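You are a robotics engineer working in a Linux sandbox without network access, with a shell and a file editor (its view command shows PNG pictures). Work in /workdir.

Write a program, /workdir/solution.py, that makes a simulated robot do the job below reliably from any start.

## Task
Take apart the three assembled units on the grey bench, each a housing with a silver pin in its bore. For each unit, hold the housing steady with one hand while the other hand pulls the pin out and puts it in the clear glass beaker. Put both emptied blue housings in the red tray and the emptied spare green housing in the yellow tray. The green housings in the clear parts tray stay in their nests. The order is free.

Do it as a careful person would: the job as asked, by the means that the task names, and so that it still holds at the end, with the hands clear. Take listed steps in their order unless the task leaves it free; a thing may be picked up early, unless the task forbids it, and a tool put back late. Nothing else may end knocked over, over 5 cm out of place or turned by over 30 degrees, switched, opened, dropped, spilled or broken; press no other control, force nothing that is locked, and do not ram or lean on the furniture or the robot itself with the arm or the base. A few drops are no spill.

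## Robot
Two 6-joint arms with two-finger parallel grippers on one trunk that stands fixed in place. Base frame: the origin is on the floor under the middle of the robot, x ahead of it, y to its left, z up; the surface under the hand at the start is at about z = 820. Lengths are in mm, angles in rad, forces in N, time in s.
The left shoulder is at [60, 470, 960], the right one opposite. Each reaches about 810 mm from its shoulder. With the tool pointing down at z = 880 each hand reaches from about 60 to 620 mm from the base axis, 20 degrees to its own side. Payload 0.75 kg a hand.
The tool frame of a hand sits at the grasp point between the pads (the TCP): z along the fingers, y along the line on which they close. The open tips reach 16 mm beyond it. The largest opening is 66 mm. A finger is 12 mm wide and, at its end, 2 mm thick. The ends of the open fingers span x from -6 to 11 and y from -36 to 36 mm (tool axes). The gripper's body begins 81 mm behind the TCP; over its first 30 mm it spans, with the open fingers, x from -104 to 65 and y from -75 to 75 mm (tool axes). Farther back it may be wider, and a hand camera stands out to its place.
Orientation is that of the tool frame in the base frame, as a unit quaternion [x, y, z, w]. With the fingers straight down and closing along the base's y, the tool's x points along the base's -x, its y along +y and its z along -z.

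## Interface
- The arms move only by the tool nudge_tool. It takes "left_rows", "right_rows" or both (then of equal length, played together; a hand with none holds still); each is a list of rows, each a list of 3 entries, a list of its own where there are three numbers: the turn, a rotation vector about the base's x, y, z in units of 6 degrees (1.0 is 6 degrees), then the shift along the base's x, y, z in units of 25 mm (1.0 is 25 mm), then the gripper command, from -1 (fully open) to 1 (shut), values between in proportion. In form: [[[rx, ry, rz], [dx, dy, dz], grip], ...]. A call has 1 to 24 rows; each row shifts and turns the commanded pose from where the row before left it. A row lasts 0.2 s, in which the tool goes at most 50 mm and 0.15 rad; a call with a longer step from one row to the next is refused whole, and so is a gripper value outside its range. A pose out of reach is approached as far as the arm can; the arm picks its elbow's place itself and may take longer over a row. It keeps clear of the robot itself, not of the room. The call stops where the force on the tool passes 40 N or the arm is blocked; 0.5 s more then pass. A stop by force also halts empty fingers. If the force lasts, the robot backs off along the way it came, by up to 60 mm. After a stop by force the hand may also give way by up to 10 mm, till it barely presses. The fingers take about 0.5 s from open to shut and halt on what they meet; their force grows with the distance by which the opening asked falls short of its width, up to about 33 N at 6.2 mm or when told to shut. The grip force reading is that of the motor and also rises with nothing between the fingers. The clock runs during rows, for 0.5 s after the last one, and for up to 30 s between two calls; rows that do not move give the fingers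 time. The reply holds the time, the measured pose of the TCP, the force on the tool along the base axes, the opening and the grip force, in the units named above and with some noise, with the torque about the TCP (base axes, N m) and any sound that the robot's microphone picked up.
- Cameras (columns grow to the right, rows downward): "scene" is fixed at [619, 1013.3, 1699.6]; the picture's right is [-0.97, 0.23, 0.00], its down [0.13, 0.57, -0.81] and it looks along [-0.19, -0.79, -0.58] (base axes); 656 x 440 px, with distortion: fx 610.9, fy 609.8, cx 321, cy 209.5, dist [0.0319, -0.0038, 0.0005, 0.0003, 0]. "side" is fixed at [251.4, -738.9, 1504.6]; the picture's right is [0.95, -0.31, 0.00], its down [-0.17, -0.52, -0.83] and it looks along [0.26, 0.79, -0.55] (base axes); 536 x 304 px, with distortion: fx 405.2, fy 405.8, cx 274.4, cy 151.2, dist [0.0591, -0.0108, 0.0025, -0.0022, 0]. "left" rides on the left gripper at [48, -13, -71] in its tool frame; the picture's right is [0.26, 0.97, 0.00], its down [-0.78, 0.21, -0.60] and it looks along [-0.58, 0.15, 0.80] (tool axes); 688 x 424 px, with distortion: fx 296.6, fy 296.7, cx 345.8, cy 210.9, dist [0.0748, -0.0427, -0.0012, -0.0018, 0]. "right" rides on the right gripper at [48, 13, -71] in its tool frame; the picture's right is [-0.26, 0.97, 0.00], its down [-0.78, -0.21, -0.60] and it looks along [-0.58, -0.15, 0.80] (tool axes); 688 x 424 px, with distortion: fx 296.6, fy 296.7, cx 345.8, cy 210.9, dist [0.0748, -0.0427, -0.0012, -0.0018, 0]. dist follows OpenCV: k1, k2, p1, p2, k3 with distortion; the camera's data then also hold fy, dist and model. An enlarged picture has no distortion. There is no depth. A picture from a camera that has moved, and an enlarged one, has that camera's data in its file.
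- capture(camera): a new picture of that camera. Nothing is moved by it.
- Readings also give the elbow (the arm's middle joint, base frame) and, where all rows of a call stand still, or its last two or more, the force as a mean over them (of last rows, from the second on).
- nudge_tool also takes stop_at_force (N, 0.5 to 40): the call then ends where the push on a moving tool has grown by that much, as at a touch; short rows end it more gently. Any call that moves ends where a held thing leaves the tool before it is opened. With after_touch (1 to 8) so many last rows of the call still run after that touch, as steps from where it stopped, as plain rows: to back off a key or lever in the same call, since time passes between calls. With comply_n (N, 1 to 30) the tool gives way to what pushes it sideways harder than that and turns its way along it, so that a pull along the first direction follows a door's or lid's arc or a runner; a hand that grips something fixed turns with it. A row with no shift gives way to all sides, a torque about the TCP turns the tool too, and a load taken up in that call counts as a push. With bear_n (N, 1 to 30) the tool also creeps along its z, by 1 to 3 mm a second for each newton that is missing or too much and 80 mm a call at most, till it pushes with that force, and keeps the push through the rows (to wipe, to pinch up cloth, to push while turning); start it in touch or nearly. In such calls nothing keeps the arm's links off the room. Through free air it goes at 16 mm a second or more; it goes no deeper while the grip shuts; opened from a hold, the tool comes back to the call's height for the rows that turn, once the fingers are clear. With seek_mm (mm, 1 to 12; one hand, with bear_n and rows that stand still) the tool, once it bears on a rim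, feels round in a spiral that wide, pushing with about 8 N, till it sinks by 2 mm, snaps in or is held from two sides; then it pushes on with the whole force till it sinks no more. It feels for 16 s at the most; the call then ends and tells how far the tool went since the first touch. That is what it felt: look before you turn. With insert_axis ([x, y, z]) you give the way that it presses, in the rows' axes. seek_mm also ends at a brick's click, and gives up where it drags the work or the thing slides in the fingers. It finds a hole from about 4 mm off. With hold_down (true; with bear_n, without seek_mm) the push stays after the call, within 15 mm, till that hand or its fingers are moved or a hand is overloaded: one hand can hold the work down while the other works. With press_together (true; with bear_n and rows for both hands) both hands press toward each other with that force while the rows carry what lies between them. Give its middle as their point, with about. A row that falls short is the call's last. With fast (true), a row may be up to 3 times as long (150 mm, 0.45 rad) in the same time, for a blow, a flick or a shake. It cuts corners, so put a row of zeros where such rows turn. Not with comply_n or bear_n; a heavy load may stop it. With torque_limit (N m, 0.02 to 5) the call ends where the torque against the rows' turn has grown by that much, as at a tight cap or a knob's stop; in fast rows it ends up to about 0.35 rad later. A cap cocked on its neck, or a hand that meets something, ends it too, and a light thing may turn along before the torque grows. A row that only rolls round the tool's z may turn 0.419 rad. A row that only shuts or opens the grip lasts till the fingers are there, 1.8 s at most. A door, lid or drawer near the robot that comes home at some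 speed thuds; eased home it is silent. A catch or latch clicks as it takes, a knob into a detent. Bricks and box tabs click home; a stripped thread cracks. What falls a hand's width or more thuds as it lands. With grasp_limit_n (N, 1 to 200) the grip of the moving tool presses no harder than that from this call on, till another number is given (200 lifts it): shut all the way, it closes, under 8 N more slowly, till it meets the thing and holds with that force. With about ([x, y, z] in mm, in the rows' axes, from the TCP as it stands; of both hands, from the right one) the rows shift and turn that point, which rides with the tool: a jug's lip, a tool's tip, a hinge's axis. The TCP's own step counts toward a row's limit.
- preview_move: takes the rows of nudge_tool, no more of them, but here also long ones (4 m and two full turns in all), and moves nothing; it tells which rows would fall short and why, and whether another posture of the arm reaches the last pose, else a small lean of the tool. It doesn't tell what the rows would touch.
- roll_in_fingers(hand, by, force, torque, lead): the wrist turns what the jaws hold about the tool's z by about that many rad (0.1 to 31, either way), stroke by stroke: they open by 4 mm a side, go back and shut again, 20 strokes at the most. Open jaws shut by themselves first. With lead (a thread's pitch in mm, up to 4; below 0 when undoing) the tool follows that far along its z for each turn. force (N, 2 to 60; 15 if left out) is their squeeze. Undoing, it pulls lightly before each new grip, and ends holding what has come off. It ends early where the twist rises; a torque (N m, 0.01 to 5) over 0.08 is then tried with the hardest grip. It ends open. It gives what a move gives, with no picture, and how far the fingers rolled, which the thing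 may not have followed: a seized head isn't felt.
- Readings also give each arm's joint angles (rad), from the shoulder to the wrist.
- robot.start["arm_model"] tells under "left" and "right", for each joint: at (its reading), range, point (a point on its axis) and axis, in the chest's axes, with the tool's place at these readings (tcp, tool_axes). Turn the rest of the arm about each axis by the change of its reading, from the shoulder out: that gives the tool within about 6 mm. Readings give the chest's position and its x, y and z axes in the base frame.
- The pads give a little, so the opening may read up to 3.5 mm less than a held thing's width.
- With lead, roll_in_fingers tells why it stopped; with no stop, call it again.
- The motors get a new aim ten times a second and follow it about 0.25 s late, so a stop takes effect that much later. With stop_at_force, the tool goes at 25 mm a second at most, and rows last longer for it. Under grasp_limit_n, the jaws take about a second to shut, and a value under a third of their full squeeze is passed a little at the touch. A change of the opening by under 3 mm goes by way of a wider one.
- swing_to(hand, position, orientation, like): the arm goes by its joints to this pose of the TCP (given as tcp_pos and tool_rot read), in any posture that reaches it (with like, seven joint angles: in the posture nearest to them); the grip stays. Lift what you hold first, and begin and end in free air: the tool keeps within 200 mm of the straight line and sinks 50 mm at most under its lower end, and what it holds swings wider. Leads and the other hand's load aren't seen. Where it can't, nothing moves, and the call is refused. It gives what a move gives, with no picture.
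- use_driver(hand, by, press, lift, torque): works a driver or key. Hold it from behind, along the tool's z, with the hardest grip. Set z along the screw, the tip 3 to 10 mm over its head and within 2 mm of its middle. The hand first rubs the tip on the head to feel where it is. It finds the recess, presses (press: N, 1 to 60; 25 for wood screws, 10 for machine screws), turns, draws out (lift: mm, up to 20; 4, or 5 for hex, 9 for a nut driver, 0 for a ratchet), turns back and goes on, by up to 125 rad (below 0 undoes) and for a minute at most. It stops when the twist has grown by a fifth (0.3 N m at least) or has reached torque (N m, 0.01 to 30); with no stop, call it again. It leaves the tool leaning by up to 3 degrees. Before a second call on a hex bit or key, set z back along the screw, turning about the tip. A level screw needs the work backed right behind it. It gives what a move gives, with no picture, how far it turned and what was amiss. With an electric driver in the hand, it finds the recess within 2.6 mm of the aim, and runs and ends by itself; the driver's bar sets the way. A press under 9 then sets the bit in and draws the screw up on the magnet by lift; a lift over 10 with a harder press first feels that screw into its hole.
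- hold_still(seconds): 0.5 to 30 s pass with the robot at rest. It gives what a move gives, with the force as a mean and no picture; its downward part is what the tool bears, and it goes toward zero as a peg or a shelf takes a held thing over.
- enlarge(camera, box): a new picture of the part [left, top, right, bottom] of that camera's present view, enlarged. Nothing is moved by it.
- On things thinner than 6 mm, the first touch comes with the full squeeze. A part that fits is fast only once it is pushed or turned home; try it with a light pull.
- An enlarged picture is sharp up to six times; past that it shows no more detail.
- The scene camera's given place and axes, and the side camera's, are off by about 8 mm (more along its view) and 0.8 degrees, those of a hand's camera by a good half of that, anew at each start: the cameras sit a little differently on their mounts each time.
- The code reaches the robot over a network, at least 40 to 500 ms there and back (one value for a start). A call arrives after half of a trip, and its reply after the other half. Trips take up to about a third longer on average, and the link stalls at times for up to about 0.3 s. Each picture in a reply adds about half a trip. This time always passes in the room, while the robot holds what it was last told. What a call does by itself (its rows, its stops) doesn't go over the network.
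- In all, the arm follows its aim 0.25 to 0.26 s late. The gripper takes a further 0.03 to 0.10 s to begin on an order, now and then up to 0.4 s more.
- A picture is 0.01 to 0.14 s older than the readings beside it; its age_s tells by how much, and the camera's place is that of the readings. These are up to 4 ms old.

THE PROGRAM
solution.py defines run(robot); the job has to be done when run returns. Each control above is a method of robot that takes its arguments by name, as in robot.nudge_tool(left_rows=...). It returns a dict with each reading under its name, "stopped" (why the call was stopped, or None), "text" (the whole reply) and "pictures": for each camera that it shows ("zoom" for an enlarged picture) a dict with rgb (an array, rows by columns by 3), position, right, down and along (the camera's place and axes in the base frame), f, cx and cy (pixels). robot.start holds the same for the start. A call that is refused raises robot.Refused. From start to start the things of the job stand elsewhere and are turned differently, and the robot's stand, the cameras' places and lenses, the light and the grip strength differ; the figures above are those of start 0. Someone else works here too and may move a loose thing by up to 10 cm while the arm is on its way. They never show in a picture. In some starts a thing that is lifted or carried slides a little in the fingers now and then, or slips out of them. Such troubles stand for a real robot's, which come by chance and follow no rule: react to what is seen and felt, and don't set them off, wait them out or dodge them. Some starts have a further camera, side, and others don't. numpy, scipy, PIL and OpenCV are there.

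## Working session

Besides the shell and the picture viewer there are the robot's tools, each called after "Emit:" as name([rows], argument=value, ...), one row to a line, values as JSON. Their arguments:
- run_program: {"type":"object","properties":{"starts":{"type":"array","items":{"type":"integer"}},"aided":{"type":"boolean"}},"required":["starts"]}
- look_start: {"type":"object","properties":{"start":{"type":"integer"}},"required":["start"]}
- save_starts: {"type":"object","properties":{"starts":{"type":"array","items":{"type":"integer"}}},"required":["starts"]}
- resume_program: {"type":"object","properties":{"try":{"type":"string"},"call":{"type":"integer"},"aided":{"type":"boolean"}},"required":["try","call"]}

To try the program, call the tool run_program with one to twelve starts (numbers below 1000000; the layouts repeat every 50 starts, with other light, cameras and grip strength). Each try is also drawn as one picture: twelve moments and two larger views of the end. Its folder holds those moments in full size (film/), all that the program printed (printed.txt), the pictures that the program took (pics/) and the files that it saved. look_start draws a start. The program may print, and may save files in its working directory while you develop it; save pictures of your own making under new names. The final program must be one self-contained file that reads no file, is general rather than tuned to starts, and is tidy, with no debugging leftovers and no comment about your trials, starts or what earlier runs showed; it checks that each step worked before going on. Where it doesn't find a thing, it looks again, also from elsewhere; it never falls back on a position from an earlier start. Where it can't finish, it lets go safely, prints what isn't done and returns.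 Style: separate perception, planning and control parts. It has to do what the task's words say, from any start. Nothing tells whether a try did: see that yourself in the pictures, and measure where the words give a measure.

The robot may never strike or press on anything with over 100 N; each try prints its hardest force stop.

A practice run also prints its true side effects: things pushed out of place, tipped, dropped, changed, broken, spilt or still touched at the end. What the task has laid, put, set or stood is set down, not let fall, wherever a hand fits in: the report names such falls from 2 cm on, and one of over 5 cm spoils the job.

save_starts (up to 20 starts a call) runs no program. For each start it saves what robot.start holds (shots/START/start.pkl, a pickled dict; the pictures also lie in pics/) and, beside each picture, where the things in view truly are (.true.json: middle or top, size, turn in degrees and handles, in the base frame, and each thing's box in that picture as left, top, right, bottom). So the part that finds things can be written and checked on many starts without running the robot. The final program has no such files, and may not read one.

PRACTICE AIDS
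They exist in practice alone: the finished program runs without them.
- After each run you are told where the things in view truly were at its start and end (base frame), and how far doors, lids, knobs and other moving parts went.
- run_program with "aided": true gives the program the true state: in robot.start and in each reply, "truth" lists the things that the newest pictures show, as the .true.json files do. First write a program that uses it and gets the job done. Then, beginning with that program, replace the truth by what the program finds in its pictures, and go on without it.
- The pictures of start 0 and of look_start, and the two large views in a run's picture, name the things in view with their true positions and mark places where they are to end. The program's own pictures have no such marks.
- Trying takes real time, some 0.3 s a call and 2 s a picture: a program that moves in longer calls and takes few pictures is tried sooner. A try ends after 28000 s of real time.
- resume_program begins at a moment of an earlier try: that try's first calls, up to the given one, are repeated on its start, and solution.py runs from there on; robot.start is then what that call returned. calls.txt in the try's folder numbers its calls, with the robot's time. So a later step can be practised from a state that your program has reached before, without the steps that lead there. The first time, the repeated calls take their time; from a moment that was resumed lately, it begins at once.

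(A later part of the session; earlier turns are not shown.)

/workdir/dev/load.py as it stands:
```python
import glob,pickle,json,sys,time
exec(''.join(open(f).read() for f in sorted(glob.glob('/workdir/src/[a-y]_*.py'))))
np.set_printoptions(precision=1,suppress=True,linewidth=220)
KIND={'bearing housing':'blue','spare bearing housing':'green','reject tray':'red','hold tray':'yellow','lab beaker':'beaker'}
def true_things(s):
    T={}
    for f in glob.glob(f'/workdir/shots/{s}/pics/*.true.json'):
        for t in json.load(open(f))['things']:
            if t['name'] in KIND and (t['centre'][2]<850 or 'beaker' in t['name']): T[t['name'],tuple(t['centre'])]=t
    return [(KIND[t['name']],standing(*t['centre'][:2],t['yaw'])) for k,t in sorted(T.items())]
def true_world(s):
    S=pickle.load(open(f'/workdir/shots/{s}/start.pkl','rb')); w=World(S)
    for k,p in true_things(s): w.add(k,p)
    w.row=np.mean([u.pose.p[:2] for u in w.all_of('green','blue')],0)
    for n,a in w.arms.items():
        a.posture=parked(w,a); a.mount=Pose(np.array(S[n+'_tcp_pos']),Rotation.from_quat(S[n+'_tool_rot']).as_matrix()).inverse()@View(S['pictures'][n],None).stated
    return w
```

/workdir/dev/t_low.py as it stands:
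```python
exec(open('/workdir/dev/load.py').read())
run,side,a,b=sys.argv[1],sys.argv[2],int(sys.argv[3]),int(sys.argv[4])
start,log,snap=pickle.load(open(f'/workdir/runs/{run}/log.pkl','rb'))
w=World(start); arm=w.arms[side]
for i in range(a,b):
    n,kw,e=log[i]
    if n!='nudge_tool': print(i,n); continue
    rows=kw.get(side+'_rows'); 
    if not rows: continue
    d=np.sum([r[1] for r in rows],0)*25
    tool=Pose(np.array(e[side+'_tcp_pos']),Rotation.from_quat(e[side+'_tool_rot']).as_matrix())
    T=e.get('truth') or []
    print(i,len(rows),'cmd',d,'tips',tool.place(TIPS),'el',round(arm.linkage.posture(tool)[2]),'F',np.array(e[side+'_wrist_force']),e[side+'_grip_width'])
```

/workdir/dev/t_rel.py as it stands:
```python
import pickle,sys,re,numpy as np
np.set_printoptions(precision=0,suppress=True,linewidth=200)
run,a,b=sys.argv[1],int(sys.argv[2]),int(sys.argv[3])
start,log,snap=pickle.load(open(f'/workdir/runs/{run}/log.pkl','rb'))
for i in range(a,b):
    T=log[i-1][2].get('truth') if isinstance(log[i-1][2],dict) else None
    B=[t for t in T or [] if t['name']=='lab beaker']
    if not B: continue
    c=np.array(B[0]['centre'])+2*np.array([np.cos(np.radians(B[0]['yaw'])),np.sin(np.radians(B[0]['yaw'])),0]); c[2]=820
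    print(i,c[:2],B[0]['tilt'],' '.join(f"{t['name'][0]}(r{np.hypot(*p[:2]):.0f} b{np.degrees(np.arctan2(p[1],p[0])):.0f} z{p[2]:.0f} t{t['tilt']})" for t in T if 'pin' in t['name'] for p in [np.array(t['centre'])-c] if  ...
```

Emit:
run_program(starts=[513,532,534,536,500,502,516,525,535,530], aided=true)

```text
start 513: the program ran to its end; ended at 499 s after 268 calls; force stops 0; side effects: none; picture: runs/032_start513/film.png
truly, at the start (base frame, mm): bearing housing middle [410.0, -150.0, 831.0], turned -90.0 degrees; aluminium pin middle [410.0, -150.0, 848.0], turned -90.0 degrees; lab beaker middle [642.0, 10.0, 867.0], turned 10.0 degrees; bearing housing middle [410.0, -20.0, 831.0], turned -90.0 degrees; aluminium pin middle [410.0, -20.0, 848.0], turned -90.0 degrees; spare bearing housing middle [410.0, 110.0, 830.0], turned -90.0 degrees; short aluminium pin middle [410.0, 110.0, 844.0], turned -90.0 degrees; reject tray middle [591.0, -159.0, 837.0], turned 17.0 degrees; hold tray middle [603.0, 172.0, 839.0], turned -163.0 degrees; laptop power plug middle [590.0, -347.0, 865.0], turned 90.0 degrees; camera data plug middle [590.0, -433.0, 877.0], turned 90.0 degrees
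truly, at the end (base frame, mm): bearing housing middle [578.0, -115.0, 835.0], turned -158.0 degrees; aluminium pin middle [629.0, 15.0, 852.0], turned -83.0 degrees; lab beaker middle [630.0, 20.0, 867.0], turned 7.0 degrees; bearing housing middle [601.0, -192.0, 835.0], turned -115.0 degrees; aluminium pin middle [639.0, 38.0, 853.0], turned -51.0 degrees; spare bearing housing middle [607.0, 170.0, 835.0], turned -65.0 degrees; short aluminium pin middle [613.0, 26.0, 887.0], turned -45.0 degrees; reject tray middle [591.0, -159.0, 837.0], turned 17.0 degrees; hold tray middle [603.0, 172.0, 839.0], turned -163.0 degrees
truly, parts that move: inspect button slides from 0 (shut) to 4 (open) mm: -0 at the start, -0 to -0 on the way, -0 at the end; recipe dial turns from -45 (shut) to 45 (open) degrees: -45 at the start, -45 to -45 on the way, -45 at the end; beacon switch turns from 0 (shut) to 90 (open) degrees: 90 at the start, 90 to 90 on the way, 90 at the end; camera switch turns from 0 (shut) to 90 (open) degrees: 90 at the start, 90 to 90 on the way, 90 at the end
Setback: the green housing has been moved
PINS ['r5 z32 t48', 'r20 z33 t1', 'r18 z67 t7'] True
[]

start 532: the program ran to its end; ended at 424 s after 235 calls; force stops 0; side effects: none; picture: runs/032_start532/film.png
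truly, at the start (base frame, mm): bearing housing middle [410.0, -100.0, 831.0], turned -90.0 degrees; aluminium pin middle [410.0, -100.0, 848.0], turned -90.0 degrees; lab beaker middle [540.0, 49.0, 867.0], turned 121.0 degrees; bearing housing middle [410.0, 30.0, 831.0], turned -90.0 degrees; aluminium pin middle [410.0, 30.0, 848.0], turned -90.0 degrees; spare bearing housing middle [410.0, 160.0, 830.0], turned -90.0 degrees; short aluminium pin middle [410.0, 160.0, 844.0], turned -90.0 degrees; reject tray middle [585.0, -143.0, 837.0], turned -169.0 degrees; hold tray middle [650.0, 217.0, 837.0], turned -69.0 degrees; laptop power plug middle [590.0, -297.0, 865.0], turned 90.0 degrees
truly, at the end (base frame, mm): bearing housing middle [595.0, -188.0, 835.0], turned -153.0 degrees; aluminium pin middle [546.0, 39.0, 852.0], turned -74.0 degrees; lab beaker middle [533.0, 48.0, 867.0], turned 131.0 degrees; bearing housing middle [580.0, -109.0, 835.0], turned -110.0 degrees; aluminium pin middle [515.0, 44.0, 852.0], turned -43.0 degrees; spare bearing housing middle [629.0, 209.0, 834.0], turned -72.0 degrees; short aluminium pin middle [537.0, 66.0, 848.0], turned -103.0 degrees; reject tray middle [585.0, -143.0, 837.0], turned -169.0 degrees; hold tray middle [650.0, 217.0, 837.0], turned -69.0 degrees; laptop power plug middle [590.0, -297.0, 865.0], turned 90.0 degrees
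truly, parts that move: inspect button slides from 0 (shut) to 4 (open) mm: -0 at the start, -0 to -0 on the way, -0 at the end; recipe dial turns from -45 (shut) to 45 (open) degrees: -45 at the start, -45 to -45 on the way, -45 at the end; beacon switch turns from 0 (shut) to 90 (open) degrees: 90 at the start, 90 to 90 on the way, 90 at the end; camera switch turns from 0 (shut) to 90 (open) degrees: 90 at the start, 90 to 90 on the way, 90 at the end
PINS ['r16 z32 t0', 'r18 z32 t0', 'r18 z28 t0'] True
[]

start 534: the program ran to its end; ended at 552 s after 321 calls; force stops 7, the hardest at 40 N; side effects: none; picture: runs/032_start534/film.png
truly, at the start (base frame, mm): bearing housing middle [360.0, -200.0, 831.0], turned -90.0 degrees; aluminium pin middle [360.0, -200.0, 848.0], turned -90.0 degrees; lab beaker middle [631.0, -23.0, 867.0], turned 21.0 degrees; bearing housing middle [360.0, -70.0, 831.0], turned -90.0 degrees; aluminium pin middle [360.0, -70.0, 848.0], turned -90.0 degrees; spare bearing housing middle [360.0, 60.0, 830.0], turned -90.0 degrees; short aluminium pin middle [360.0, 60.0, 844.0], turned -90.0 degrees; reject tray middle [494.0, -281.0, 839.0], turned -93.0 degrees; hold tray middle [508.0, 159.0, 837.0], turned 85.0 degrees; laptop power plug middle [540.0, -397.0, 865.0], turned 90.0 degrees; inspect button middle [555.0, 262.0, 880.0], slid to -0.0 (shut 0.0, open 4.0); recipe dial middle [555.0, 317.0, 880.0], turned to -45.0 degrees (shut -45.0, open 45.0); camera data plug middle [540.0, -483.0, 877.0], turned 90.0 degrees
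truly, at the end (base frame, mm): bearing housing middle [459.0, -279.0, 837.0], turned -80.0 degrees; aluminium pin middle [614.0, -58.0, 889.0], turned -174.0 degrees; lab beaker middle [623.0, -42.0, 867.0], turned 24.0 degrees; bearing housing middle [542.0, -275.0, 836.0], turned -93.0 degrees; aluminium pin middle [629.0, -39.0, 854.0], turned -112.0 degrees; spare bearing housing middle [475.0, 161.0, 834.0], turned -60.0 degrees; short aluminium pin middle [615.0, -32.0, 903.0], turned 170.0 degrees; reject tray middle [494.0, -281.0, 839.0], turned -93.0 degrees; hold tray middle [508.0, 159.0, 837.0], turned 85.0 degrees; inspect button middle [555.0, 262.0, 880.0], slid to -0.0 (shut 0.0, open 4.0); recipe dial middle [555.0, 317.0, 880.0], turned to -45.0 degrees (shut -45.0, open 45.0); laptop power plug middle [540.0, -397.0, 865.0], turned 90.0 degrees; beacon switch middle [555.0, 372.0, 880.0], turned to 90.0 degrees (shut 0.0, open 90.0); camera switch middle [555.0, 425.0, 880.0], turned to 90.0 degrees (shut 0.0, open 90.0); camera data plug middle [540.0, -483.0, 877.0], turned 90.0 degrees
truly, parts that move: inspect button slides from 0 (shut) to 4 (open) mm: -0 at the start, -0 to -0 on the way, -0 at the end; recipe dial turns from -45 (shut) to 45 (open) degrees: -45 at the start, -45 to -45 on the way, -45 at the end; beacon switch turns from 0 (shut) to 90 (open) degrees: 90 at the start, 90 to 90 on the way, 90 at the end; camera switch turns from 0 (shut) to 90 (open) degrees: 90 at the start, 90 to 90 on the way, 90 at the end
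Setback: the pin meets another in the beaker
Setback: the pin meets another in the beaker
Setback: the pin meets another in the beaker
Setback: the pin meets another in the beaker
PINS ['r18 z69 t1', 'r7 z34 t38', 'r13 z83 t29'] False
['[40] STOP stopped in row 3 (right hand): the force on the tool passed its limit ', '[41] STOP stopped in row 3 (right hand): the force on the tool passed its limit ', '[112] STOP stopped in row 3 (right hand): the force on the tool passed its limit', '[113] STOP stopped in row 4 (right hand): the force on the tool passed its limit', '[142] STOP stopped in row 3 (right hand): the force on the tool passed its limit', '[209] STOP stopped in row 3 (right hand): the force on the tool passed its limit', '[255] STOP stopped in row 3 (right hand): the force on the tool passed its limit']

start 536: the program ran to its end; ended at 428 s after 267 calls; force stops 0; side effects: none; picture: runs/032_start536/film.png
truly, at the start (base frame, mm): bearing housing middle [360.0, -100.0, 831.0], turned -90.0 degrees; aluminium pin middle [360.0, -100.0, 848.0], turned -90.0 degrees; lab beaker middle [643.0, 54.0, 867.0], turned 5.0 degrees; bearing housing middle [360.0, 30.0, 831.0], turned -90.0 degrees; aluminium pin middle [360.0, 30.0, 848.0], turned -90.0 degrees; spare bearing housing middle [360.0, 160.0, 830.0], turned -90.0 degrees; short aluminium pin middle [360.0, 160.0, 844.0], turned -90.0 degrees; reject tray middle [572.0, -132.0, 837.0], turned -139.0 degrees; hold tray middle [520.0, 236.0, 837.0], turned -77.0 degrees; laptop power plug middle [540.0, -297.0, 865.0], turned 90.0 degrees
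truly, at the end (base frame, mm): bearing housing middle [603.0, -168.0, 835.0], turned -141.0 degrees; aluminium pin middle [655.0, 34.0, 852.0], turned -42.0 degrees; lab beaker middle [643.0, 48.0, 867.0], turned 8.0 degrees; bearing housing middle [554.0, -117.0, 835.0], turned -118.0 degrees; aluminium pin middle [629.0, 41.0, 852.0], turned -38.0 degrees; spare bearing housing middle [485.0, 227.0, 834.0], turned -74.0 degrees; short aluminium pin middle [650.0, 65.0, 848.0], turned -8.0 degrees; reject tray middle [572.0, -132.0, 837.0], turned -139.0 degrees; hold tray middle [520.0, 236.0, 837.0], turned -77.0 degrees; laptop power plug middle [540.0, -297.0, 865.0], turned 90.0 degrees; camera data plug middle [540.0, -383.0, 877.0], turned 90.0 degrees; inspect button middle [555.0, 362.0, 880.0], slid to -0.0 (shut 0.0, open 4.0); recipe dial middle [555.0, 417.0, 880.0], turned to -45.0 degrees (shut -45.0, open 45.0)
truly, parts that move: inspect button slides from 0 (shut) to 4 (open) mm: -0 at the start, -0 to -0 on the way, -0 at the end; recipe dial turns from -45 (shut) to 45 (open) degrees: -45 at the start, -45 to -45 on the way, -45 at the end; beacon switch turns from 0 (shut) to 90 (open) degrees: 90 at the start, 90 to 90 on the way, 90 at the end; camera switch turns from 0 (shut) to 90 (open) degrees: 90 at the start, 90 to 90 on the way, 90 at the end
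PINS ['r18 z32 t0', 'r16 z32 t0', 'r18 z28 t0'] True
[]

start 500: the program ran to its end; ended at 565 s after 298 calls; force stops 0; side effects: none; picture: runs/032_start500/film.png
truly, at the start (base frame, mm): bearing housing middle [360.0, -150.0, 831.0], turned -90.0 degrees; aluminium pin middle [360.0, -150.0, 848.0], turned -90.0 degrees; lab beaker middle [569.0, 2.0, 867.0], turned 123.0 degrees; bearing housing middle [360.0, -20.0, 831.0], turned -90.0 degrees; aluminium pin middle [360.0, -20.0, 848.0], turned -90.0 degrees; spare bearing housing middle [360.0, 110.0, 830.0], turned -90.0 degrees; short aluminium pin middle [360.0, 110.0, 844.0], turned -90.0 degrees; reject tray middle [622.0, -177.0, 837.0], turned -10.0 degrees; hold tray middle [478.0, 173.0, 837.0], turned -177.0 degrees; inspect button middle [555.0, 312.0, 880.0], slid to -0.0 (shut 0.0, open 4.0); laptop power plug middle [540.0, -347.0, 865.0], turned 90.0 degrees; recipe dial middle [555.0, 367.0, 880.0], turned to -45.0 degrees (shut -45.0, open 45.0)
truly, at the end (base frame, mm): bearing housing middle [603.0, -220.0, 835.0], turned -176.0 degrees; lab beaker middle [585.0, -13.0, 867.0], turned 116.0 degrees; bearing housing middle [639.0, -155.0, 835.0], turned -101.0 degrees; aluminium pin middle [572.0, -4.0, 904.0], turned -48.0 degrees; spare bearing housing middle [486.0, 136.0, 834.0], turned -103.0 degrees; short aluminium pin middle [597.0, -14.0, 907.0], turned -28.0 degrees; reject tray middle [622.0, -177.0, 837.0], turned -10.0 degrees; hold tray middle [478.0, 173.0, 837.0], turned -177.0 degrees; laptop power plug middle [540.0, -347.0, 865.0], turned 90.0 degrees; inspect button middle [555.0, 312.0, 880.0], slid to -0.0 (shut 0.0, open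 4.0); recipe dial middle [555.0, 367.0, 880.0], turned to -45.0 degrees (shut -45.0, open 45.0); camera data plug middle [540.0, -433.0, 877.0], turned 90.0 degrees; beacon switch middle [555.0, 422.0, 880.0], turned to 90.0 degrees (shut 0.0, open 90.0)
truly, parts that move: inspect button slides from 0 (shut) to 4 (open) mm: -0 at the start, -0 to -0 on the way, -0 at the end; recipe dial turns from -45 (shut) to 45 (open) degrees: -45 at the start, -45 to -45 on the way, -45 at the end; beacon switch turns from 0 (shut) to 90 (open) degrees: 90 at the start, 90 to 90 on the way, 90 at the end; camera switch turns from 0 (shut) to 90 (open) degrees: 90 at the start, 90 to 90 on the way, 90 at the end
Setback: the pin meets another in the beaker
Setback: the green housing is no longer before the left hand
PINS ['r12 z87 t16', 'r17 z32 t0', 'r16 z84 t21'] True
[]

start 502: the program ran to its end; ended at 464 s after 248 calls; force stops 0; side effects: none; picture: runs/032_start502/film.png
truly, at the start (base frame, mm): bearing housing middle [360.0, -100.0, 831.0], turned -90.0 degrees; aluminium pin middle [360.0, -100.0, 848.0], turned -90.0 degrees; lab beaker middle [564.0, 32.0, 867.0], turned 140.0 degrees; bearing housing middle [360.0, 30.0, 831.0], turned -90.0 degrees; aluminium pin middle [360.0, 30.0, 848.0], turned -90.0 degrees; spare bearing housing middle [360.0, 160.0, 830.0], turned -90.0 degrees; short aluminium pin middle [360.0, 160.0, 844.0], turned -90.0 degrees; reject tray middle [620.0, -133.0, 837.0], turned -6.0 degrees; hold tray middle [516.0, 236.0, 837.0], turned -82.0 degrees; inspect button middle [555.0, 362.0, 880.0], slid to -0.0 (shut 0.0, open 4.0); recipe dial middle [555.0, 417.0, 880.0], turned to -45.0 degrees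 (shut -45.0, open 45.0); laptop power plug middle [540.0, -297.0, 865.0], turned 90.0 degrees; beacon switch middle [555.0, 472.0, 880.0], turned to 90.0 degrees (shut 0.0, open 90.0)
truly, at the end (base frame, mm): bearing housing middle [609.0, -179.0, 835.0], turned -94.0 degrees; aluminium pin middle [573.0, 4.0, 852.0], turned -77.0 degrees; lab beaker middle [572.0, 20.0, 867.0], turned 140.0 degrees; bearing housing middle [635.0, -100.0, 835.0], turned -78.0 degrees; aluminium pin middle [588.0, 27.0, 852.0], turned -13.0 degrees; spare bearing housing middle [565.0, 243.0, 834.0], turned -68.0 degrees; short aluminium pin middle [555.0, 26.0, 848.0], turned -43.0 degrees; reject tray middle [620.0, -133.0, 837.0], turned -5.0 degrees; hold tray middle [516.0, 236.0, 837.0], turned -82.0 degrees; laptop power plug middle [540.0, -297.0, 865.0], turned 90.0 degrees; camera data plug middle [540.0, -383.0, 877.0], turned 90.0 degrees; inspect button middle [555.0, 362.0, 880.0], slid to -0.0 (shut 0.0, open 4.0); recipe dial middle [555.0, 417.0, 880.0], turned to -45.0 degrees (shut -45.0, open 45.0); beacon switch middle [555.0, 472.0, 880.0], turned to 90.0 degrees (shut 0.0, open 90.0)
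truly, parts that move: inspect button slides from 0 (shut) to 4 (open) mm: -0 at the start, -0 to -0 on the way, -0 at the end; recipe dial turns from -45 (shut) to 45 (open) degrees: -45 at the start, -45 to -45 on the way, -45 at the end; beacon switch turns from 0 (shut) to 90 (open) degrees: 90 at the start, 90 to 90 on the way, 90 at the end; camera switch turns from 0 (shut) to 90 (open) degrees: 90 at the start, 90 to 90 on the way, 90 at the end
PINS ['r16 z32 t0', 'r17 z32 t0', 'r18 z28 t0'] False
[]

start 516: the program ran to its end; ended at 424 s after 237 calls; force stops 0; side effects: none; picture: runs/032_start516/film.png
truly, at the start (base frame, mm): bearing housing middle [410.0, -150.0, 831.0], turned -90.0 degrees; aluminium pin middle [410.0, -150.0, 848.0], turned -90.0 degrees; lab beaker middle [624.0, -8.0, 867.0], turned 22.0 degrees; bearing housing middle [410.0, -20.0, 831.0], turned -90.0 degrees; aluminium pin middle [410.0, -20.0, 848.0], turned -90.0 degrees; spare bearing housing middle [410.0, 110.0, 830.0], turned -90.0 degrees; short aluminium pin middle [410.0, 110.0, 844.0], turned -90.0 degrees; reject tray middle [673.0, -181.0, 837.0], turned -159.0 degrees; hold tray middle [557.0, 180.0, 837.0], turned 44.0 degrees; inspect button middle [605.0, 312.0, 880.0], slid to -0.0 (shut 0.0, open 4.0)
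truly, at the end (base frame, mm): bearing housing middle [668.0, -133.0, 835.0], turned -148.0 degrees; aluminium pin middle [614.0, -9.0, 852.0], turned -48.0 degrees; lab beaker middle [629.0, -8.0, 867.0], turned 18.0 degrees; bearing housing middle [681.0, -203.0, 835.0], turned 180.0 degrees; aluminium pin middle [635.0, -25.0, 852.0], turned -40.0 degrees; spare bearing housing middle [558.0, 180.0, 834.0], turned -76.0 degrees; short aluminium pin middle [636.0, 7.0, 848.0], turned -52.0 degrees; reject tray middle [673.0, -181.0, 837.0], turned -159.0 degrees; hold tray middle [557.0, 180.0, 837.0], turned 44.0 degrees
truly, parts that move: inspect button slides from 0 (shut) to 4 (open) mm: -0 at the start, -0 to -0 on the way, -0 at the end; recipe dial turns from -45 (shut) to 45 (open) degrees: -45 at the start, -45 to -45 on the way, -45 at the end; beacon switch turns from 0 (shut) to 90 (open) degrees: 90 at the start, 90 to 90 on the way, 90 at the end; camera switch turns from 0 (shut) to 90 (open) degrees: 90 at the start, 90 to 90 on the way, 90 at the end
Setback: the left hand's camera does not show the beaker
PINS ['r15 z32 t0', 'r18 z32 t0', 'r17 z28 t0'] False
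[]

start 525: the program ran to its end; ended at 752 s after 323 calls; force stops 0; side effects: none; picture: runs/032_start525/film.png
truly, at the start (base frame, mm): bearing housing middle [410.0, -200.0, 831.0], turned -90.0 degrees; aluminium pin middle [410.0, -200.0, 848.0], turned -90.0 degrees; lab beaker middle [674.0, -68.0, 867.0], turned 124.0 degrees; bearing housing middle [410.0, -70.0, 831.0], turned -90.0 degrees; aluminium pin middle [410.0, -70.0, 848.0], turned -90.0 degrees; spare bearing housing middle [410.0, 60.0, 830.0], turned -90.0 degrees; short aluminium pin middle [410.0, 60.0, 844.0], turned -90.0 degrees; reject tray middle [612.0, -232.0, 837.0], turned 96.0 degrees; hold tray middle [581.0, 92.0, 837.0], turned 83.0 degrees; inspect button middle [605.0, 262.0, 880.0], slid to -0.0 (shut 0.0, open 4.0); laptop power plug middle [590.0, -397.0, 865.0], turned 90.0 degrees
truly, at the end (base frame, mm): bearing housing middle [639.0, -230.0, 835.0], turned -106.0 degrees; aluminium pin middle [642.0, -81.0, 889.0], turned -121.0 degrees; lab beaker middle [658.0, -70.0, 867.0], turned 125.0 degrees; bearing housing middle [568.0, -235.0, 835.0], turned -102.0 degrees; aluminium pin middle [657.0, -69.0, 849.0], turned -114.0 degrees; spare bearing housing middle [558.0, 94.0, 834.0], turned -62.0 degrees; short aluminium pin middle [656.0, -50.0, 884.0], turned -127.0 degrees; reject tray middle [612.0, -232.0, 837.0], turned 96.0 degrees; hold tray middle [581.0, 92.0, 837.0], turned 83.0 degrees
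truly, parts that move: inspect button slides from 0 (shut) to 4 (open) mm: -0 at the start, -0 to -0 on the way, -0 at the end; recipe dial turns from -45 (shut) to 45 (open) degrees: -45 at the start, -45 to -45 on the way, -45 at the end; beacon switch turns from 0 (shut) to 90 (open) degrees: 90 at the start, 90 to 90 on the way, 90 at the end; camera switch turns from 0 (shut) to 90 (open) degrees: 90 at the start, 90 to 90 on the way, 90 at the end
Setback: the right hand lost its load
PINS ['r19 z69 t3', 'r1 z29 t59', 'r20 z64 t9'] True
[]

start 535: the program ran to its end; ended at 501 s after 276 calls; force stops 0; side effects: none; picture: runs/032_start535/film.png
truly, at the start (base frame, mm): bearing housing middle [410.0, -100.0, 831.0], turned -90.0 degrees; aluminium pin middle [410.0, -100.0, 848.0], turned -90.0 degrees; lab beaker middle [652.0, 49.0, 867.0], turned 36.0 degrees; bearing housing middle [410.0, 30.0, 831.0], turned -90.0 degrees; aluminium pin middle [410.0, 30.0, 848.0], turned -90.0 degrees; spare bearing housing middle [410.0, 160.0, 830.0], turned -90.0 degrees; short aluminium pin middle [410.0, 160.0, 844.0], turned -90.0 degrees; reject tray middle [669.0, -138.0, 837.0], turned -20.0 degrees; hold tray middle [597.0, 231.0, 839.0], turned -59.0 degrees; laptop power plug middle [590.0, -297.0, 865.0], turned 90.0 degrees
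truly, at the end (base frame, mm): bearing housing middle [659.0, -173.0, 835.0], turned -54.0 degrees; aluminium pin middle [681.0, 52.0, 852.0], turned -40.0 degrees; lab beaker middle [662.0, 52.0, 867.0], turned 36.0 degrees; bearing housing middle [692.0, -109.0, 835.0], turned -69.0 degrees; aluminium pin middle [656.0, 37.0, 852.0], turned -58.0 degrees; spare bearing housing middle [577.0, 220.0, 835.0], turned -79.0 degrees; short aluminium pin middle [653.0, 68.0, 848.0], turned -27.0 degrees; reject tray middle [669.0, -138.0, 837.0], turned -20.0 degrees; hold tray middle [597.0, 231.0, 839.0], turned -59.0 degrees; laptop power plug middle [590.0, -297.0, 865.0], turned 90.0 degrees
truly, parts that move: inspect button slides from 0 (shut) to 4 (open) mm: -0 at the start, -0 to -0 on the way, -0 at the end; recipe dial turns from -45 (shut) to 45 (open) degrees: -45 at the start, -45 to -45 on the way, -45 at the end; beacon switch turns from 0 (shut) to 90 (open) degrees: 90 at the start, 90 to 90 on the way, 90 at the end; camera switch turns from 0 (shut) to 90 (open) degrees: 90 at the start, 90 to 90 on the way, 90 at the end
Setback: the blue housing is no longer before the right hand
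PINS ['r19 z32 t0', 'r16 z32 t0', 'r18 z28 t0'] True
[]

start 530: the program ran to its end; ended at 437 s after 264 calls; force stops 0; side effects: none; picture: runs/032_start530/film.png
truly, at the start (base frame, mm): bearing housing middle [460.0, -150.0, 831.0], turned -90.0 degrees; aluminium pin middle [460.0, -150.0, 848.0], turned -90.0 degrees; lab beaker middle [575.0, -5.0, 867.0], turned 96.0 degrees; bearing housing middle [460.0, -20.0, 831.0], turned -90.0 degrees; aluminium pin middle [460.0, -20.0, 848.0], turned -90.0 degrees; spare bearing housing middle [460.0, 110.0, 830.0], turned -90.0 degrees; short aluminium pin middle [460.0, 110.0, 844.0], turned -90.0 degrees; reject tray middle [644.0, -151.0, 837.0], turned -94.0 degrees; hold tray middle [716.0, 125.0, 837.0], turned -96.0 degrees
truly, at the end (base frame, mm): bearing housing middle [671.0, -141.0, 835.0], turned -175.0 degrees; aluminium pin middle [560.0, -3.0, 852.0], turned -35.0 degrees; lab beaker middle [577.0, -6.0, 867.0], turned 94.0 degrees; bearing housing middle [601.0, -150.0, 835.0], turned -106.0 degrees; aluminium pin middle [584.0, 12.0, 852.0], turned -126.0 degrees; spare bearing housing middle [672.0, 130.0, 834.0], turned -124.0 degrees; short aluminium pin middle [578.0, -22.0, 848.0], turned -108.0 degrees; reject tray middle [644.0, -151.0, 837.0], turned -94.0 degrees; hold tray middle [716.0, 125.0, 837.0], turned -96.0 degrees
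truly, parts that move: inspect button slides from 0 (shut) to 4 (open) mm: -0 at the start, -0 to -0 on the way, -0 at the end; recipe dial turns from -45 (shut) to 45 (open) degrees: -45 at the start, -45 to -45 on the way, -45 at the end; beacon switch turns from 0 (shut) to 90 (open) degrees: 90 at the start, 90 to 90 on the way, 90 at the end; camera switch turns from 0 (shut) to 90 (open) degrees: 90 at the start, 90 to 90 on the way, 90 at the end
PINS ['r17 z32 t0', 'r19 z32 t0', 'r16 z28 t0'] True
[]
```

```bash
cd /workdir; python dev/drops.py 032 | cut -c1-210; for s in 500 534; do echo "== $s"; grep -nE "DROP|lower|pins|SETBACK|STOP|SOUND" runs/032_start$s/trace.txt | cut -c1-150 | grep -v "foot [0-9]$" ; done
```

```text
32_start500 53 l h-54 a(r16 b-60 z72 t7) => a(r5 b-90 z32 t0) [ 0. -4.] bt 0
32_start500 136 l h-45 a(r4 b-90 z32 t0) a(r15 b175 z92 t7) => a(r4 b-91 z32 t0) a(r19 b167 z89 t7) [0. 0.] bt 0
32_start500 250 l h-20 a(r18 b-33 z32 t0) a(r13 b151 z84 t26) s(r12 b-13 z97 t18) => a(r19 b-34 z32 t0) a(r14 b149 z84 t21) s(r13 b-12 z87 t16) [0. 0.] bt 0
32_start502 56 l h-63 a(r15 b-60 z75 t7) => a(r17 b-82 z32 t0) [  4. -10.] bt 0
32_start502 136 l h-16 a(r18 b-85 z32 t0) a(r16 b10 z78 t6) => a(r18 b-85 z32 t0) a(r19 b21 z32 t0) [2. 1.] bt 0
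32_start502 213 l h-55 a(r18 b-85 z32 t0) a(r19 b21 z32 t0) s(r15 b154 z83 t7) => a(r17 b-82 z32 t0) a(r18 b18 z32 t0) s(r16 b163 z28 t0) [-3.  1.] bt 0
32_start513 54 l h-41 a(r16 b174 z83 t7) => a(r6 b-81 z34 t35) [-13.   2.] bt 0
32_start513 137 l h-33 a(r7 b-90 z35 t35) a(r15 b58 z78 t7) => a(r6 b-119 z32 t48) a(r19 b71 z33 t1) [5. 6.] bt 0
32_start513 211 l h-54 a(r6 b-111 z32 t48) a(r19 b68 z33 t1) s(r17 b178 z85 t8) => a(r6 b-120 z32 t48) a(r19 b68 z33 t1) s(r20 b163 z67 t7) [-1. -1.] bt 0
32_start516 55 l h-43 a(r15 b179 z78 t8) => a(r18 b-171 z32 t0) [-2. -0.] bt 0
32_start516 135 l h-41 a(r18 b-175 z32 t0) a(r15 b-57 z76 t5) => a(r17 b-175 z32 t0) a(r18 b-70 z32 t0) [ 2. -3.] bt 0
32_start516 200 l h-48 a(r17 b-178 z32 t0) a(r17 b-69 z32 t0) s(r17 b53 z87 t7) => a(r17 b-175 z32 t0) a(r18 b-77 z32 t0) s(r15 b70 z28 t0) [4. 4.] bt 0
32_start525 55 r h48 a(r14 b-165 z78 t8) => a(r1 b-74 z30 t58) [-10.   0.] bt 0
32_start525 192 r h58 a(r1 b-77 z30 t58) s(r16 b59 z84 t8) => a(r2 b-117 z29 t59) s(r18 b93 z64 t9) [1. 0.] bt 0
32_start525 280 r h58 a(r15 b-133 z79 t7) a(r1 b-77 z29 t59) s(r18 b90 z64 t9) => a(r20 b-140 z69 t3) a(r1 b-77 z29 t59) s(r18 b93 z64 t9) [1. 0.] bt 0
32_start530 59 r h54 a(r14 b65 z69 t6) => a(r18 b66 z32 t0) [-1. -0.] bt 0
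32_start530 137 l h-18 a(r15 b169 z80 t8) a(r17 b62 z32 t0) => a(r17 b173 z32 t0) a(r17 b59 z32 t0) [0. 1.] bt 0
32_start530 223 r h60 a(r18 b174 z33 t0) a(r17 b62 z33 t0) s(r17 b-62 z83 t6) => a(r17 b177 z32 t0) a(r18 b66 z32 t0) s(r18 b-86 z28 t0) [ 5. -5.] bt 0
32_start532 52 l h-65 a(r16 b-57 z71 t7) => a(r17 b-54 z32 t0) [ 2. -2.] bt 0
32_start532 123 l h-50 a(r17 b-53 z32 t0) a(r15 b-166 z78 t7) => a(r17 b-34 z32 t0) a(r18 b-162 z32 t0) [-8. -3.] bt 0
32_start532 193 r h71 a(r18 b-36 z32 t0) a(r18 b-159 z32 t0) s(r15 b70 z82 t7) => a(r18 b-36 z32 t0) a(r18 b-162 z32 t0) s(r17 b72 z28 t0) [0. 0.] bt 0
32_start534 58 r h23 a(r15 b-122 z81 t7) => a(r4 b57 z34 t38) [ -4. -11.] bt 0
32_start534 156 r h9 a(r16 b-125 z81 t7) a(r3 b70 z34 t38) => a(r19 b-129 z69 t1) a(r5 b37 z34 t38) [-1. -1.] bt 0
32_start534 291 r h15 a(r19 b-129 z69 t1) a(r4 b35 z34 t38) s(r16 b86 z89 t8) => a(r20 b-123 z69 t1) a(r5 b28 z34 t38) s(r13 b137 z83 t29) [-1. -2.] bt 0
32_start535 61 l h-21 a(r14 b-0 z58 t6) => a(r17 b-7 z32 t0) [7. 2.] bt 0
32_start535 147 l h-49 a(r17 b-4 z32 t0) a(r15 b-117 z65 t9) => a(r18 b-1 z32 t0) a(r17 b-112 z32 t0) [-1. -1.] bt 0
32_start535 231 l h-20 a(r17 b-4 z32 t0) a(r19 b-114 z32 t0) s(r16 b122 z81 t6) => a(r17 b-4 z32 t0) a(r18 b-115 z32 t0) s(r18 b126 z28 t0) [0. 3.] bt 0
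32_start536 58 l h-38 a(r13 b-58 z68 t7) => a(r18 b-59 z32 t0) [-1.  0.] bt 0
32_start536 131 l h-27 a(r18 b-59 z32 t0) a(r16 b-164 z79 t7) => a(r18 b-57 z32 t0) a(r18 b-156 z32 t0) [-1. -1.] bt 0
32_start536 213 l h-10 a(r18 b-57 z32 t0) a(r18 b-156 z32 t0) s(r9 b83 z87 t5) => a(r17 b-55 z32 t0) a(r18 b-156 z32 t0) s(r17 b73 z28 t0) [-0.  0.] bt 0
== 500
30:[35] DROP left  left cpu 15
40:[48]   lower True foot 69
45:[52]   lower True foot 45
53:[68]   pins [('b', [0, -4, 33], 0)] 2 [0.57]  true [([0, -5, 32], 0)]
67:[92]   lower False foot 15
74:[102]   pins [('b', [1, -4, 32], 0)] 2 [0.57]  true [([0, -5, 32], 0)]
90:[120] DROP left  left cpu 46
100:[133]   lower True foot 73
103:[135]   lower True foot 65
111:[151]   pins [('b', [0, -4, 32], 1), ('b', [-17, 4, 90], 6)] 2 [0.52, 0.63]  true [([0, -4, 32], 0), ([-18, 4, 89], 7)]
132:[181]   pins [('b', [1, -4, 32], 0), ('b', [-17, 4, 90], 7)] 2 [0.66, 0.47]  true [([0, -4, 32], 0), ([-18, 4, 89], 7)]
148:[201] DROP left  left cpu 79
160:[222]   lower False foot 81
161:[222] SETBACK the pin meets another in the beaker
166:[234]   pins [('b', [17, -10, 33], 1), ('b', [-10, 6, 85], 30)] 2 [0.68, 0.64]  true [([-10, 5, 84], 29)]
167:[234] DROP left  cpu 90
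175:[246]   lower True foot 83
178:[249]   lower True foot 76
184:[260]   pins [('b', [17, -11, 33], 1), ('b', [16, -3, 88], 10), ('g', [-15, 9, 88], 23)] 1 [0.79, 0.68, 0.42, 0.36, 0.42]  true [([-12, 7, 84], 21
189:[265] SETBACK the green housing is no longer before the left hand
194:[271]   pins [('b', [17, -10, 32], 1), ('b', [16, -3, 87], 10), ('g', [-15, 9, 88], 23)] 1 [0.78, 0.67, 0.43, 0.43, 0.43]  true [([-12, 7, 84], 21
214:[298]   pins [('b', [16, -10, 32], 1), ('b', [16, -3, 87], 10), ('g', [-15, 9, 88], 23)] 1 [0.79, 0.66, 0.42, 0.42, 0.43]  true [([-12, 7, 84], 21
== 534
29:[34] DROP right  right cpu 14
32:[40] STOP stopped in row 3 (right hand): the force on the tool passed its limit at 40 N (the readings are from after the stop); the commanded pose 
33:[41] STOP stopped in row 3 (right hand): the force on the tool passed its limit at 40 N (the readings are from after the stop); the commanded pose 
40:[54]   lower True foot 70
44:[57]   lower True foot 50
51:[71]   pins [('b', [0, 6, 32], 36)] 1 [0.45]  true [([2, 3, 34], 38)]
70:[93]   pins [('b', [0, 5, 32], 36)] 1 [0.45]  true [([2, 3, 34], 38)]
86:[109] DROP right  right cpu 39
88:[112] STOP stopped in row 3 (right hand): the force on the tool passed its limit at 40 N (the readings are from after the stop); the commanded pose
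89:[113] STOP stopped in row 4 (right hand): the force on the tool passed its limit at 40 N (the readings are from after the stop); the commanded pose
97:[127]   lower False foot 89
98:[127] SETBACK the pin meets another in the beaker
102:[137]   pins [('b', [-1, 5, 32], 36)] 1 [0.45]  true [([2, 3, 34], 38)]
103:[137] DROP right  cpu 43
106:[142] STOP stopped in row 3 (right hand): the force on the tool passed its limit at 40 N (the readings are from after the stop); the commanded pos
114:[152]   lower True foot 70
118:[155]   lower True foot 52
123:[164]   pins [('b', [1, 5, 32], 38), ('b', [-9, -13, 75], 0)] 1 [0.44, 0.52]  true [([-12, -15, 69], 1), ([4, 3, 34], 38)]
142:[187]   pins [('b', [1, 5, 32], 38), ('b', [-9, -13, 75], 0)] 1 [0.56, 0.44]  true [([-12, -15, 69], 1), ([4, 3, 34], 38)]
158:[206] DROP right  right cpu 69
160:[209] STOP stopped in row 3 (right hand): the force on the tool passed its limit at 40 N (the readings are from after the stop); the commanded pos
167:[221]   lower False foot 93
168:[221] SETBACK the pin meets another in the beaker
172:[231]   pins [('b', [1, 5, 32], 38), ('b', [-9, -13, 74], 0)] 1 [0.56, 0.44]  true [([-12, -16, 69], 1), ([4, 2, 34], 38)]
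173:[231] DROP right  cpu 74
181:[246]   lower False foot 93
182:[246] SETBACK the pin meets another in the beaker
185:[252]   pins [('b', [1, 4, 32], 39), ('b', [-9, -12, 75], 0)] 1 [0.44, 0.54]  true [([-12, -16, 69], 1), ([3, 2, 34], 38)]
186:[252] DROP right  cpu 80
188:[255] STOP stopped in row 3 (right hand): the force on the tool passed its limit at 40 N (the readings are from after the stop); the commanded pos
195:[267]   lower False foot 93
196:[267] SETBACK the pin meets another in the beaker
199:[273]   pins [('b', [1, 4, 32], 39), ('b', [-9, -13, 75], 0)] 1 [0.56, 0.44]  true [([-12, -16, 69], 1), ([3, 2, 34], 38)]
200:[273] DROP right  cpu 87
209:[288]   lower True foot 73
212:[290]   lower True foot 65
217:[299]   pins [('b', [1, 4, 32], 39), ('b', [-8, -13, 75], 2), ('g', [-11, 10, 85], 22)] 1 [0.49, 0.56, 0.35, 0.37, 0.38]  true [([-11, -17, 69], 1
236:[321]   pins [('b', [0, 4, 32], 41), ('b', [-8, -13, 73], 2), ('g', [-10, 10, 85], 22)] 1 [0.49, 0.55, 0.37, 0.39]  true [([-11, -17, 69], 1), ([4
```

```bash
cd /workdir; export OMP_NUM_THREADS=1; for r in "121 128" "215 222" "240 247"; do python dev/t_rel.py 032_start534 $r; python dev/t_low.py 032_start534 right $r | cut -c1-100; done; sed -n '90,97p' runs/032_start534/trace.txt | cut -c1-150
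```

```text
121 [627. -37.] 0 a(r14 b-35 z118 t5) a(r4 b57 z34 t38)
122 [627. -37.] 0 a(r15 b-31 z117 t6) a(r4 b57 z34 t38)
123 [627. -37.] 0 a(r13 b-31 z115 t6) a(r4 b57 z34 t38)
124 [627. -37.] 0 a(r14 b-29 z118 t6) a(r4 b57 z34 t38)
125 [627. -37.] 0 a(r14 b-33 z118 t5) a(r4 b57 z34 t38)
126 [627. -37.] 0 a(r14 b-35 z116 t5) a(r4 b57 z34 t38)
127 [627. -37.] 0 a(r14 b-33 z118 t6) a(r4 b57 z34 t38)
121 2 cmd [-0.   0.7 -5. ] tips [643.5 -39.8 953.5] el 43 F [29.  13.3 -3.1] 23.8
122 1 cmd [-0.5  0.4 -0.1] tips [642.1 -38.8 951.9] el 44 F [27.9 14.6 -4.3] 23.8
123 1 cmd [ 3.1  0.1 -9.1] tips [643.  -38.8 954.9] el 43 F [-12.8  -6.5  -3.4] 23.8
124 2 cmd [ -0.5  -3.2 -14.9] tips [642.4 -39.2 954.3] el 43 F [4.2 4.6 1.3] 23.8
125 1 cmd [-1.5  2.9  5.6] tips [641.7 -39.2 952.9] el 43 F [ 0.2 -1.9 -0.5] 23.8
126 1 cmd [ 2.1 -0.2  4.5] tips [642.8 -39.2 954.9] el 43 F [-16.7  -8.7  -2.6] 23.8
127 2 cmd [-1.5 -0.2 35. ] tips [640.7 -35.5 968.8] el 41 F [-4.3 -0.3 -8.1] 23.8
215 [625. -40.] 0 a(r19 b-129 z69 t1) a(r5 b37 z34 t38) s(r20 b68 z120 t3)
216 [626. -39.] 1 a(r19 b-129 z69 t1) a(r4 b35 z34 t39) s(r18 b70 z118 t5)
217 [626. -39.] 1 a(r20 b-131 z70 t2) a(r4 b35 z34 t39) s(r18 b70 z117 t6)
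218 [626. -39.] 1 a(r19 b-129 z69 t2) a(r4 b35 z34 t39) s(r18 b70 z117 t7)
219 [626. -39.] 1 a(r20 b-131 z69 t2) a(r4 b35 z34 t39) s(r18 b70 z117 t7)
220 [626. -39.] 1 a(r19 b-129 z69 t1) a(r4 b35 z34 t39) s(r18 b70 z117 t8)
221 [626. -39.] 1 a(r19 b-129 z69 t1) a(r4 b35 z34 t39) s(r18 b70 z117 t8)
215 2 cmd [-0.5 -0.6 -7.5] tips [635.4 -21.8 951.2] el 45 F [11.2  5.6  7.9] 24.0
216 1 cmd [-4.1  3.3 -2.1] tips [635.  -21.6 950.9] el 45 F [11.7  6.2  5.5] 24.0
217 1 cmd [ 2.8  0.1 21.2] tips [635.2 -22.  950.9] el 45 F [-7.  -4.1 -0.1] 24.0
218 1 cmd [ -3.5   1.1 -20.4] tips [634.9 -22.1 950.8] el 45 F [10.6  5.2  6.6] 24.0
219 1 cmd [ 0.2 -0.4 -2.6] tips [634.7 -22.4 950.5] el 45 F [ 0.7 -1.1  6.1] 24.0
220 1 cmd [ 2.9 -1.  22.2] tips [634.6 -22.5 950.6] el 45 F [ 4.7  0.3 -0.8] 24.0
221 1 cmd [-0.6  3.7 17.5] tips [632.3 -18.9 957.6] el 42 F [-12.5  -8.3  -5. ] 24.0
240 [625. -39.] 0 a(r20 b-127 z69 t1) a(r5 b28 z34 t38) s(r22 b19 z118 t6)
241 [627. -39.] 2 a(r19 b-129 z70 t1) a(r4 b35 z35 t40) s(r22 b22 z118 t8)
242 [626. -39.] 1 a(r19 b-129 z69 t1) a(r4 b35 z34 t39) s(r21 b20 z118 t8)
243 [626. -39.] 0 a(r20 b-127 z69 t1) a(r4 b35 z34 t38) s(r21 b20 z118 t8)
244 [626. -39.] 0 a(r20 b-127 z69 t1) a(r4 b35 z34 t38) s(r21 b20 z118 t8)
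245 [626. -39.] 0 a(r20 b-127 z69 t1) a(r4 b35 z34 t39) s(r21 b20 z118 t8)
246 [626. -39.] 0 a(r20 b-127 z69 t1) a(r4 b35 z34 t39) s(r21 b20 z118 t8)
240 2 cmd [ -0.7   1.3 -20.6] tips [652.1 -35.9 948.7] el 44 F [14.7 15.7  5.7] 24.0
241 2 cmd [-0.8 -2.6 -5.4] tips [650.6 -36.6 948.4] el 44 F [6.5 6.8 6.8] 24.0
242 1 cmd [ 2.4  2.  21.8] tips [650.6 -36.9 949.2] el 44 F [-0.8 -3.7  1.2] 24.0
243 2 cmd [  0.7  -2.8 -20.7] tips [650.8 -37.2 948.3] el 44 F [6.8 9.2 6.7] 24.0
244 1 cmd [-0.1 -2.3 -3.5] tips [650.9 -37.3 948.2] el 44 F [14.7 15.1  7.6] 24.0
245 1 cmd [ 0.5  3.7 23.3] tips [650.7 -37.3 948.3] el 44 F [0.7 1.1 1.4] 24.0
246 1 cmd [3.2 0.5 0.4] tips [650.7 -36.8 951.7] el 40 F [-19.9 -20.4   1. ] 24.0
[115]   see right #115 yellow [511.8 161.1 820.5] d[3.8 2.1] y0 | beaker [631.  -36.7 819.8] d[4.1 0.5]
[117]   go right x1 2.6 [1.5 0.3 2. ]
[118]   go right x1 2.1 [ 1.8  0.9 -0.5]
[119]   go right x1 2.2 [0.5 0.8 1.9]
[121]   go right x2 2.7 [ 2.4 -0.2  1.2]
[123]   go right x2 4.4 [1.2 1.3 4.1]
[126]   go right x2 5.2 [0.8 0.8 5. ]
[127]   lower False foot 89
```

```bash
cd /workdir; pkill -f t_rand; ls; wc -l src/*; cat dev/mk.sh; cat dev/ed.py
```

```text
dev
lay.py
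pics
runs
shots
solution.py
src
start0
   248 src/a_head.py
   295 src/b_perc.py
   269 src/c_glass.py
   440 src/d_world.py
   602 src/e_plan.py
   194 src/f_drive.py
   403 src/g_task.py
   117 src/z_dev.py
  2568 total
#!/bin/bash
# mk.sh [final]
cd /workdir
if [ "$1" = final ]; then cat src/[a-y]_*.py > solution.py; else cat src/[a-z]_*.py > solution.py; fi
python -m py_compile solution.py && rm -rf __pycache__ && wc -l solution.py
def edit(p, *pairs):
    p='/workdir/'+p; s=open(p).read()
    for a,b in pairs:
        assert s.count(a)==1,(p,a,s.count(a))
        s=s.replace(a,b)
    open(p,'w').write(s)
def between(p, start, end, new):
    p='/workdir/'+p; s=open(p).read()
    assert s.count(start)==1,(p,start,s.count(start))
    i=s.index(start); j=s.index(end,i+1) if end else len(s)
    open(p,'w').write(s[:i]+new+s[j:])
```

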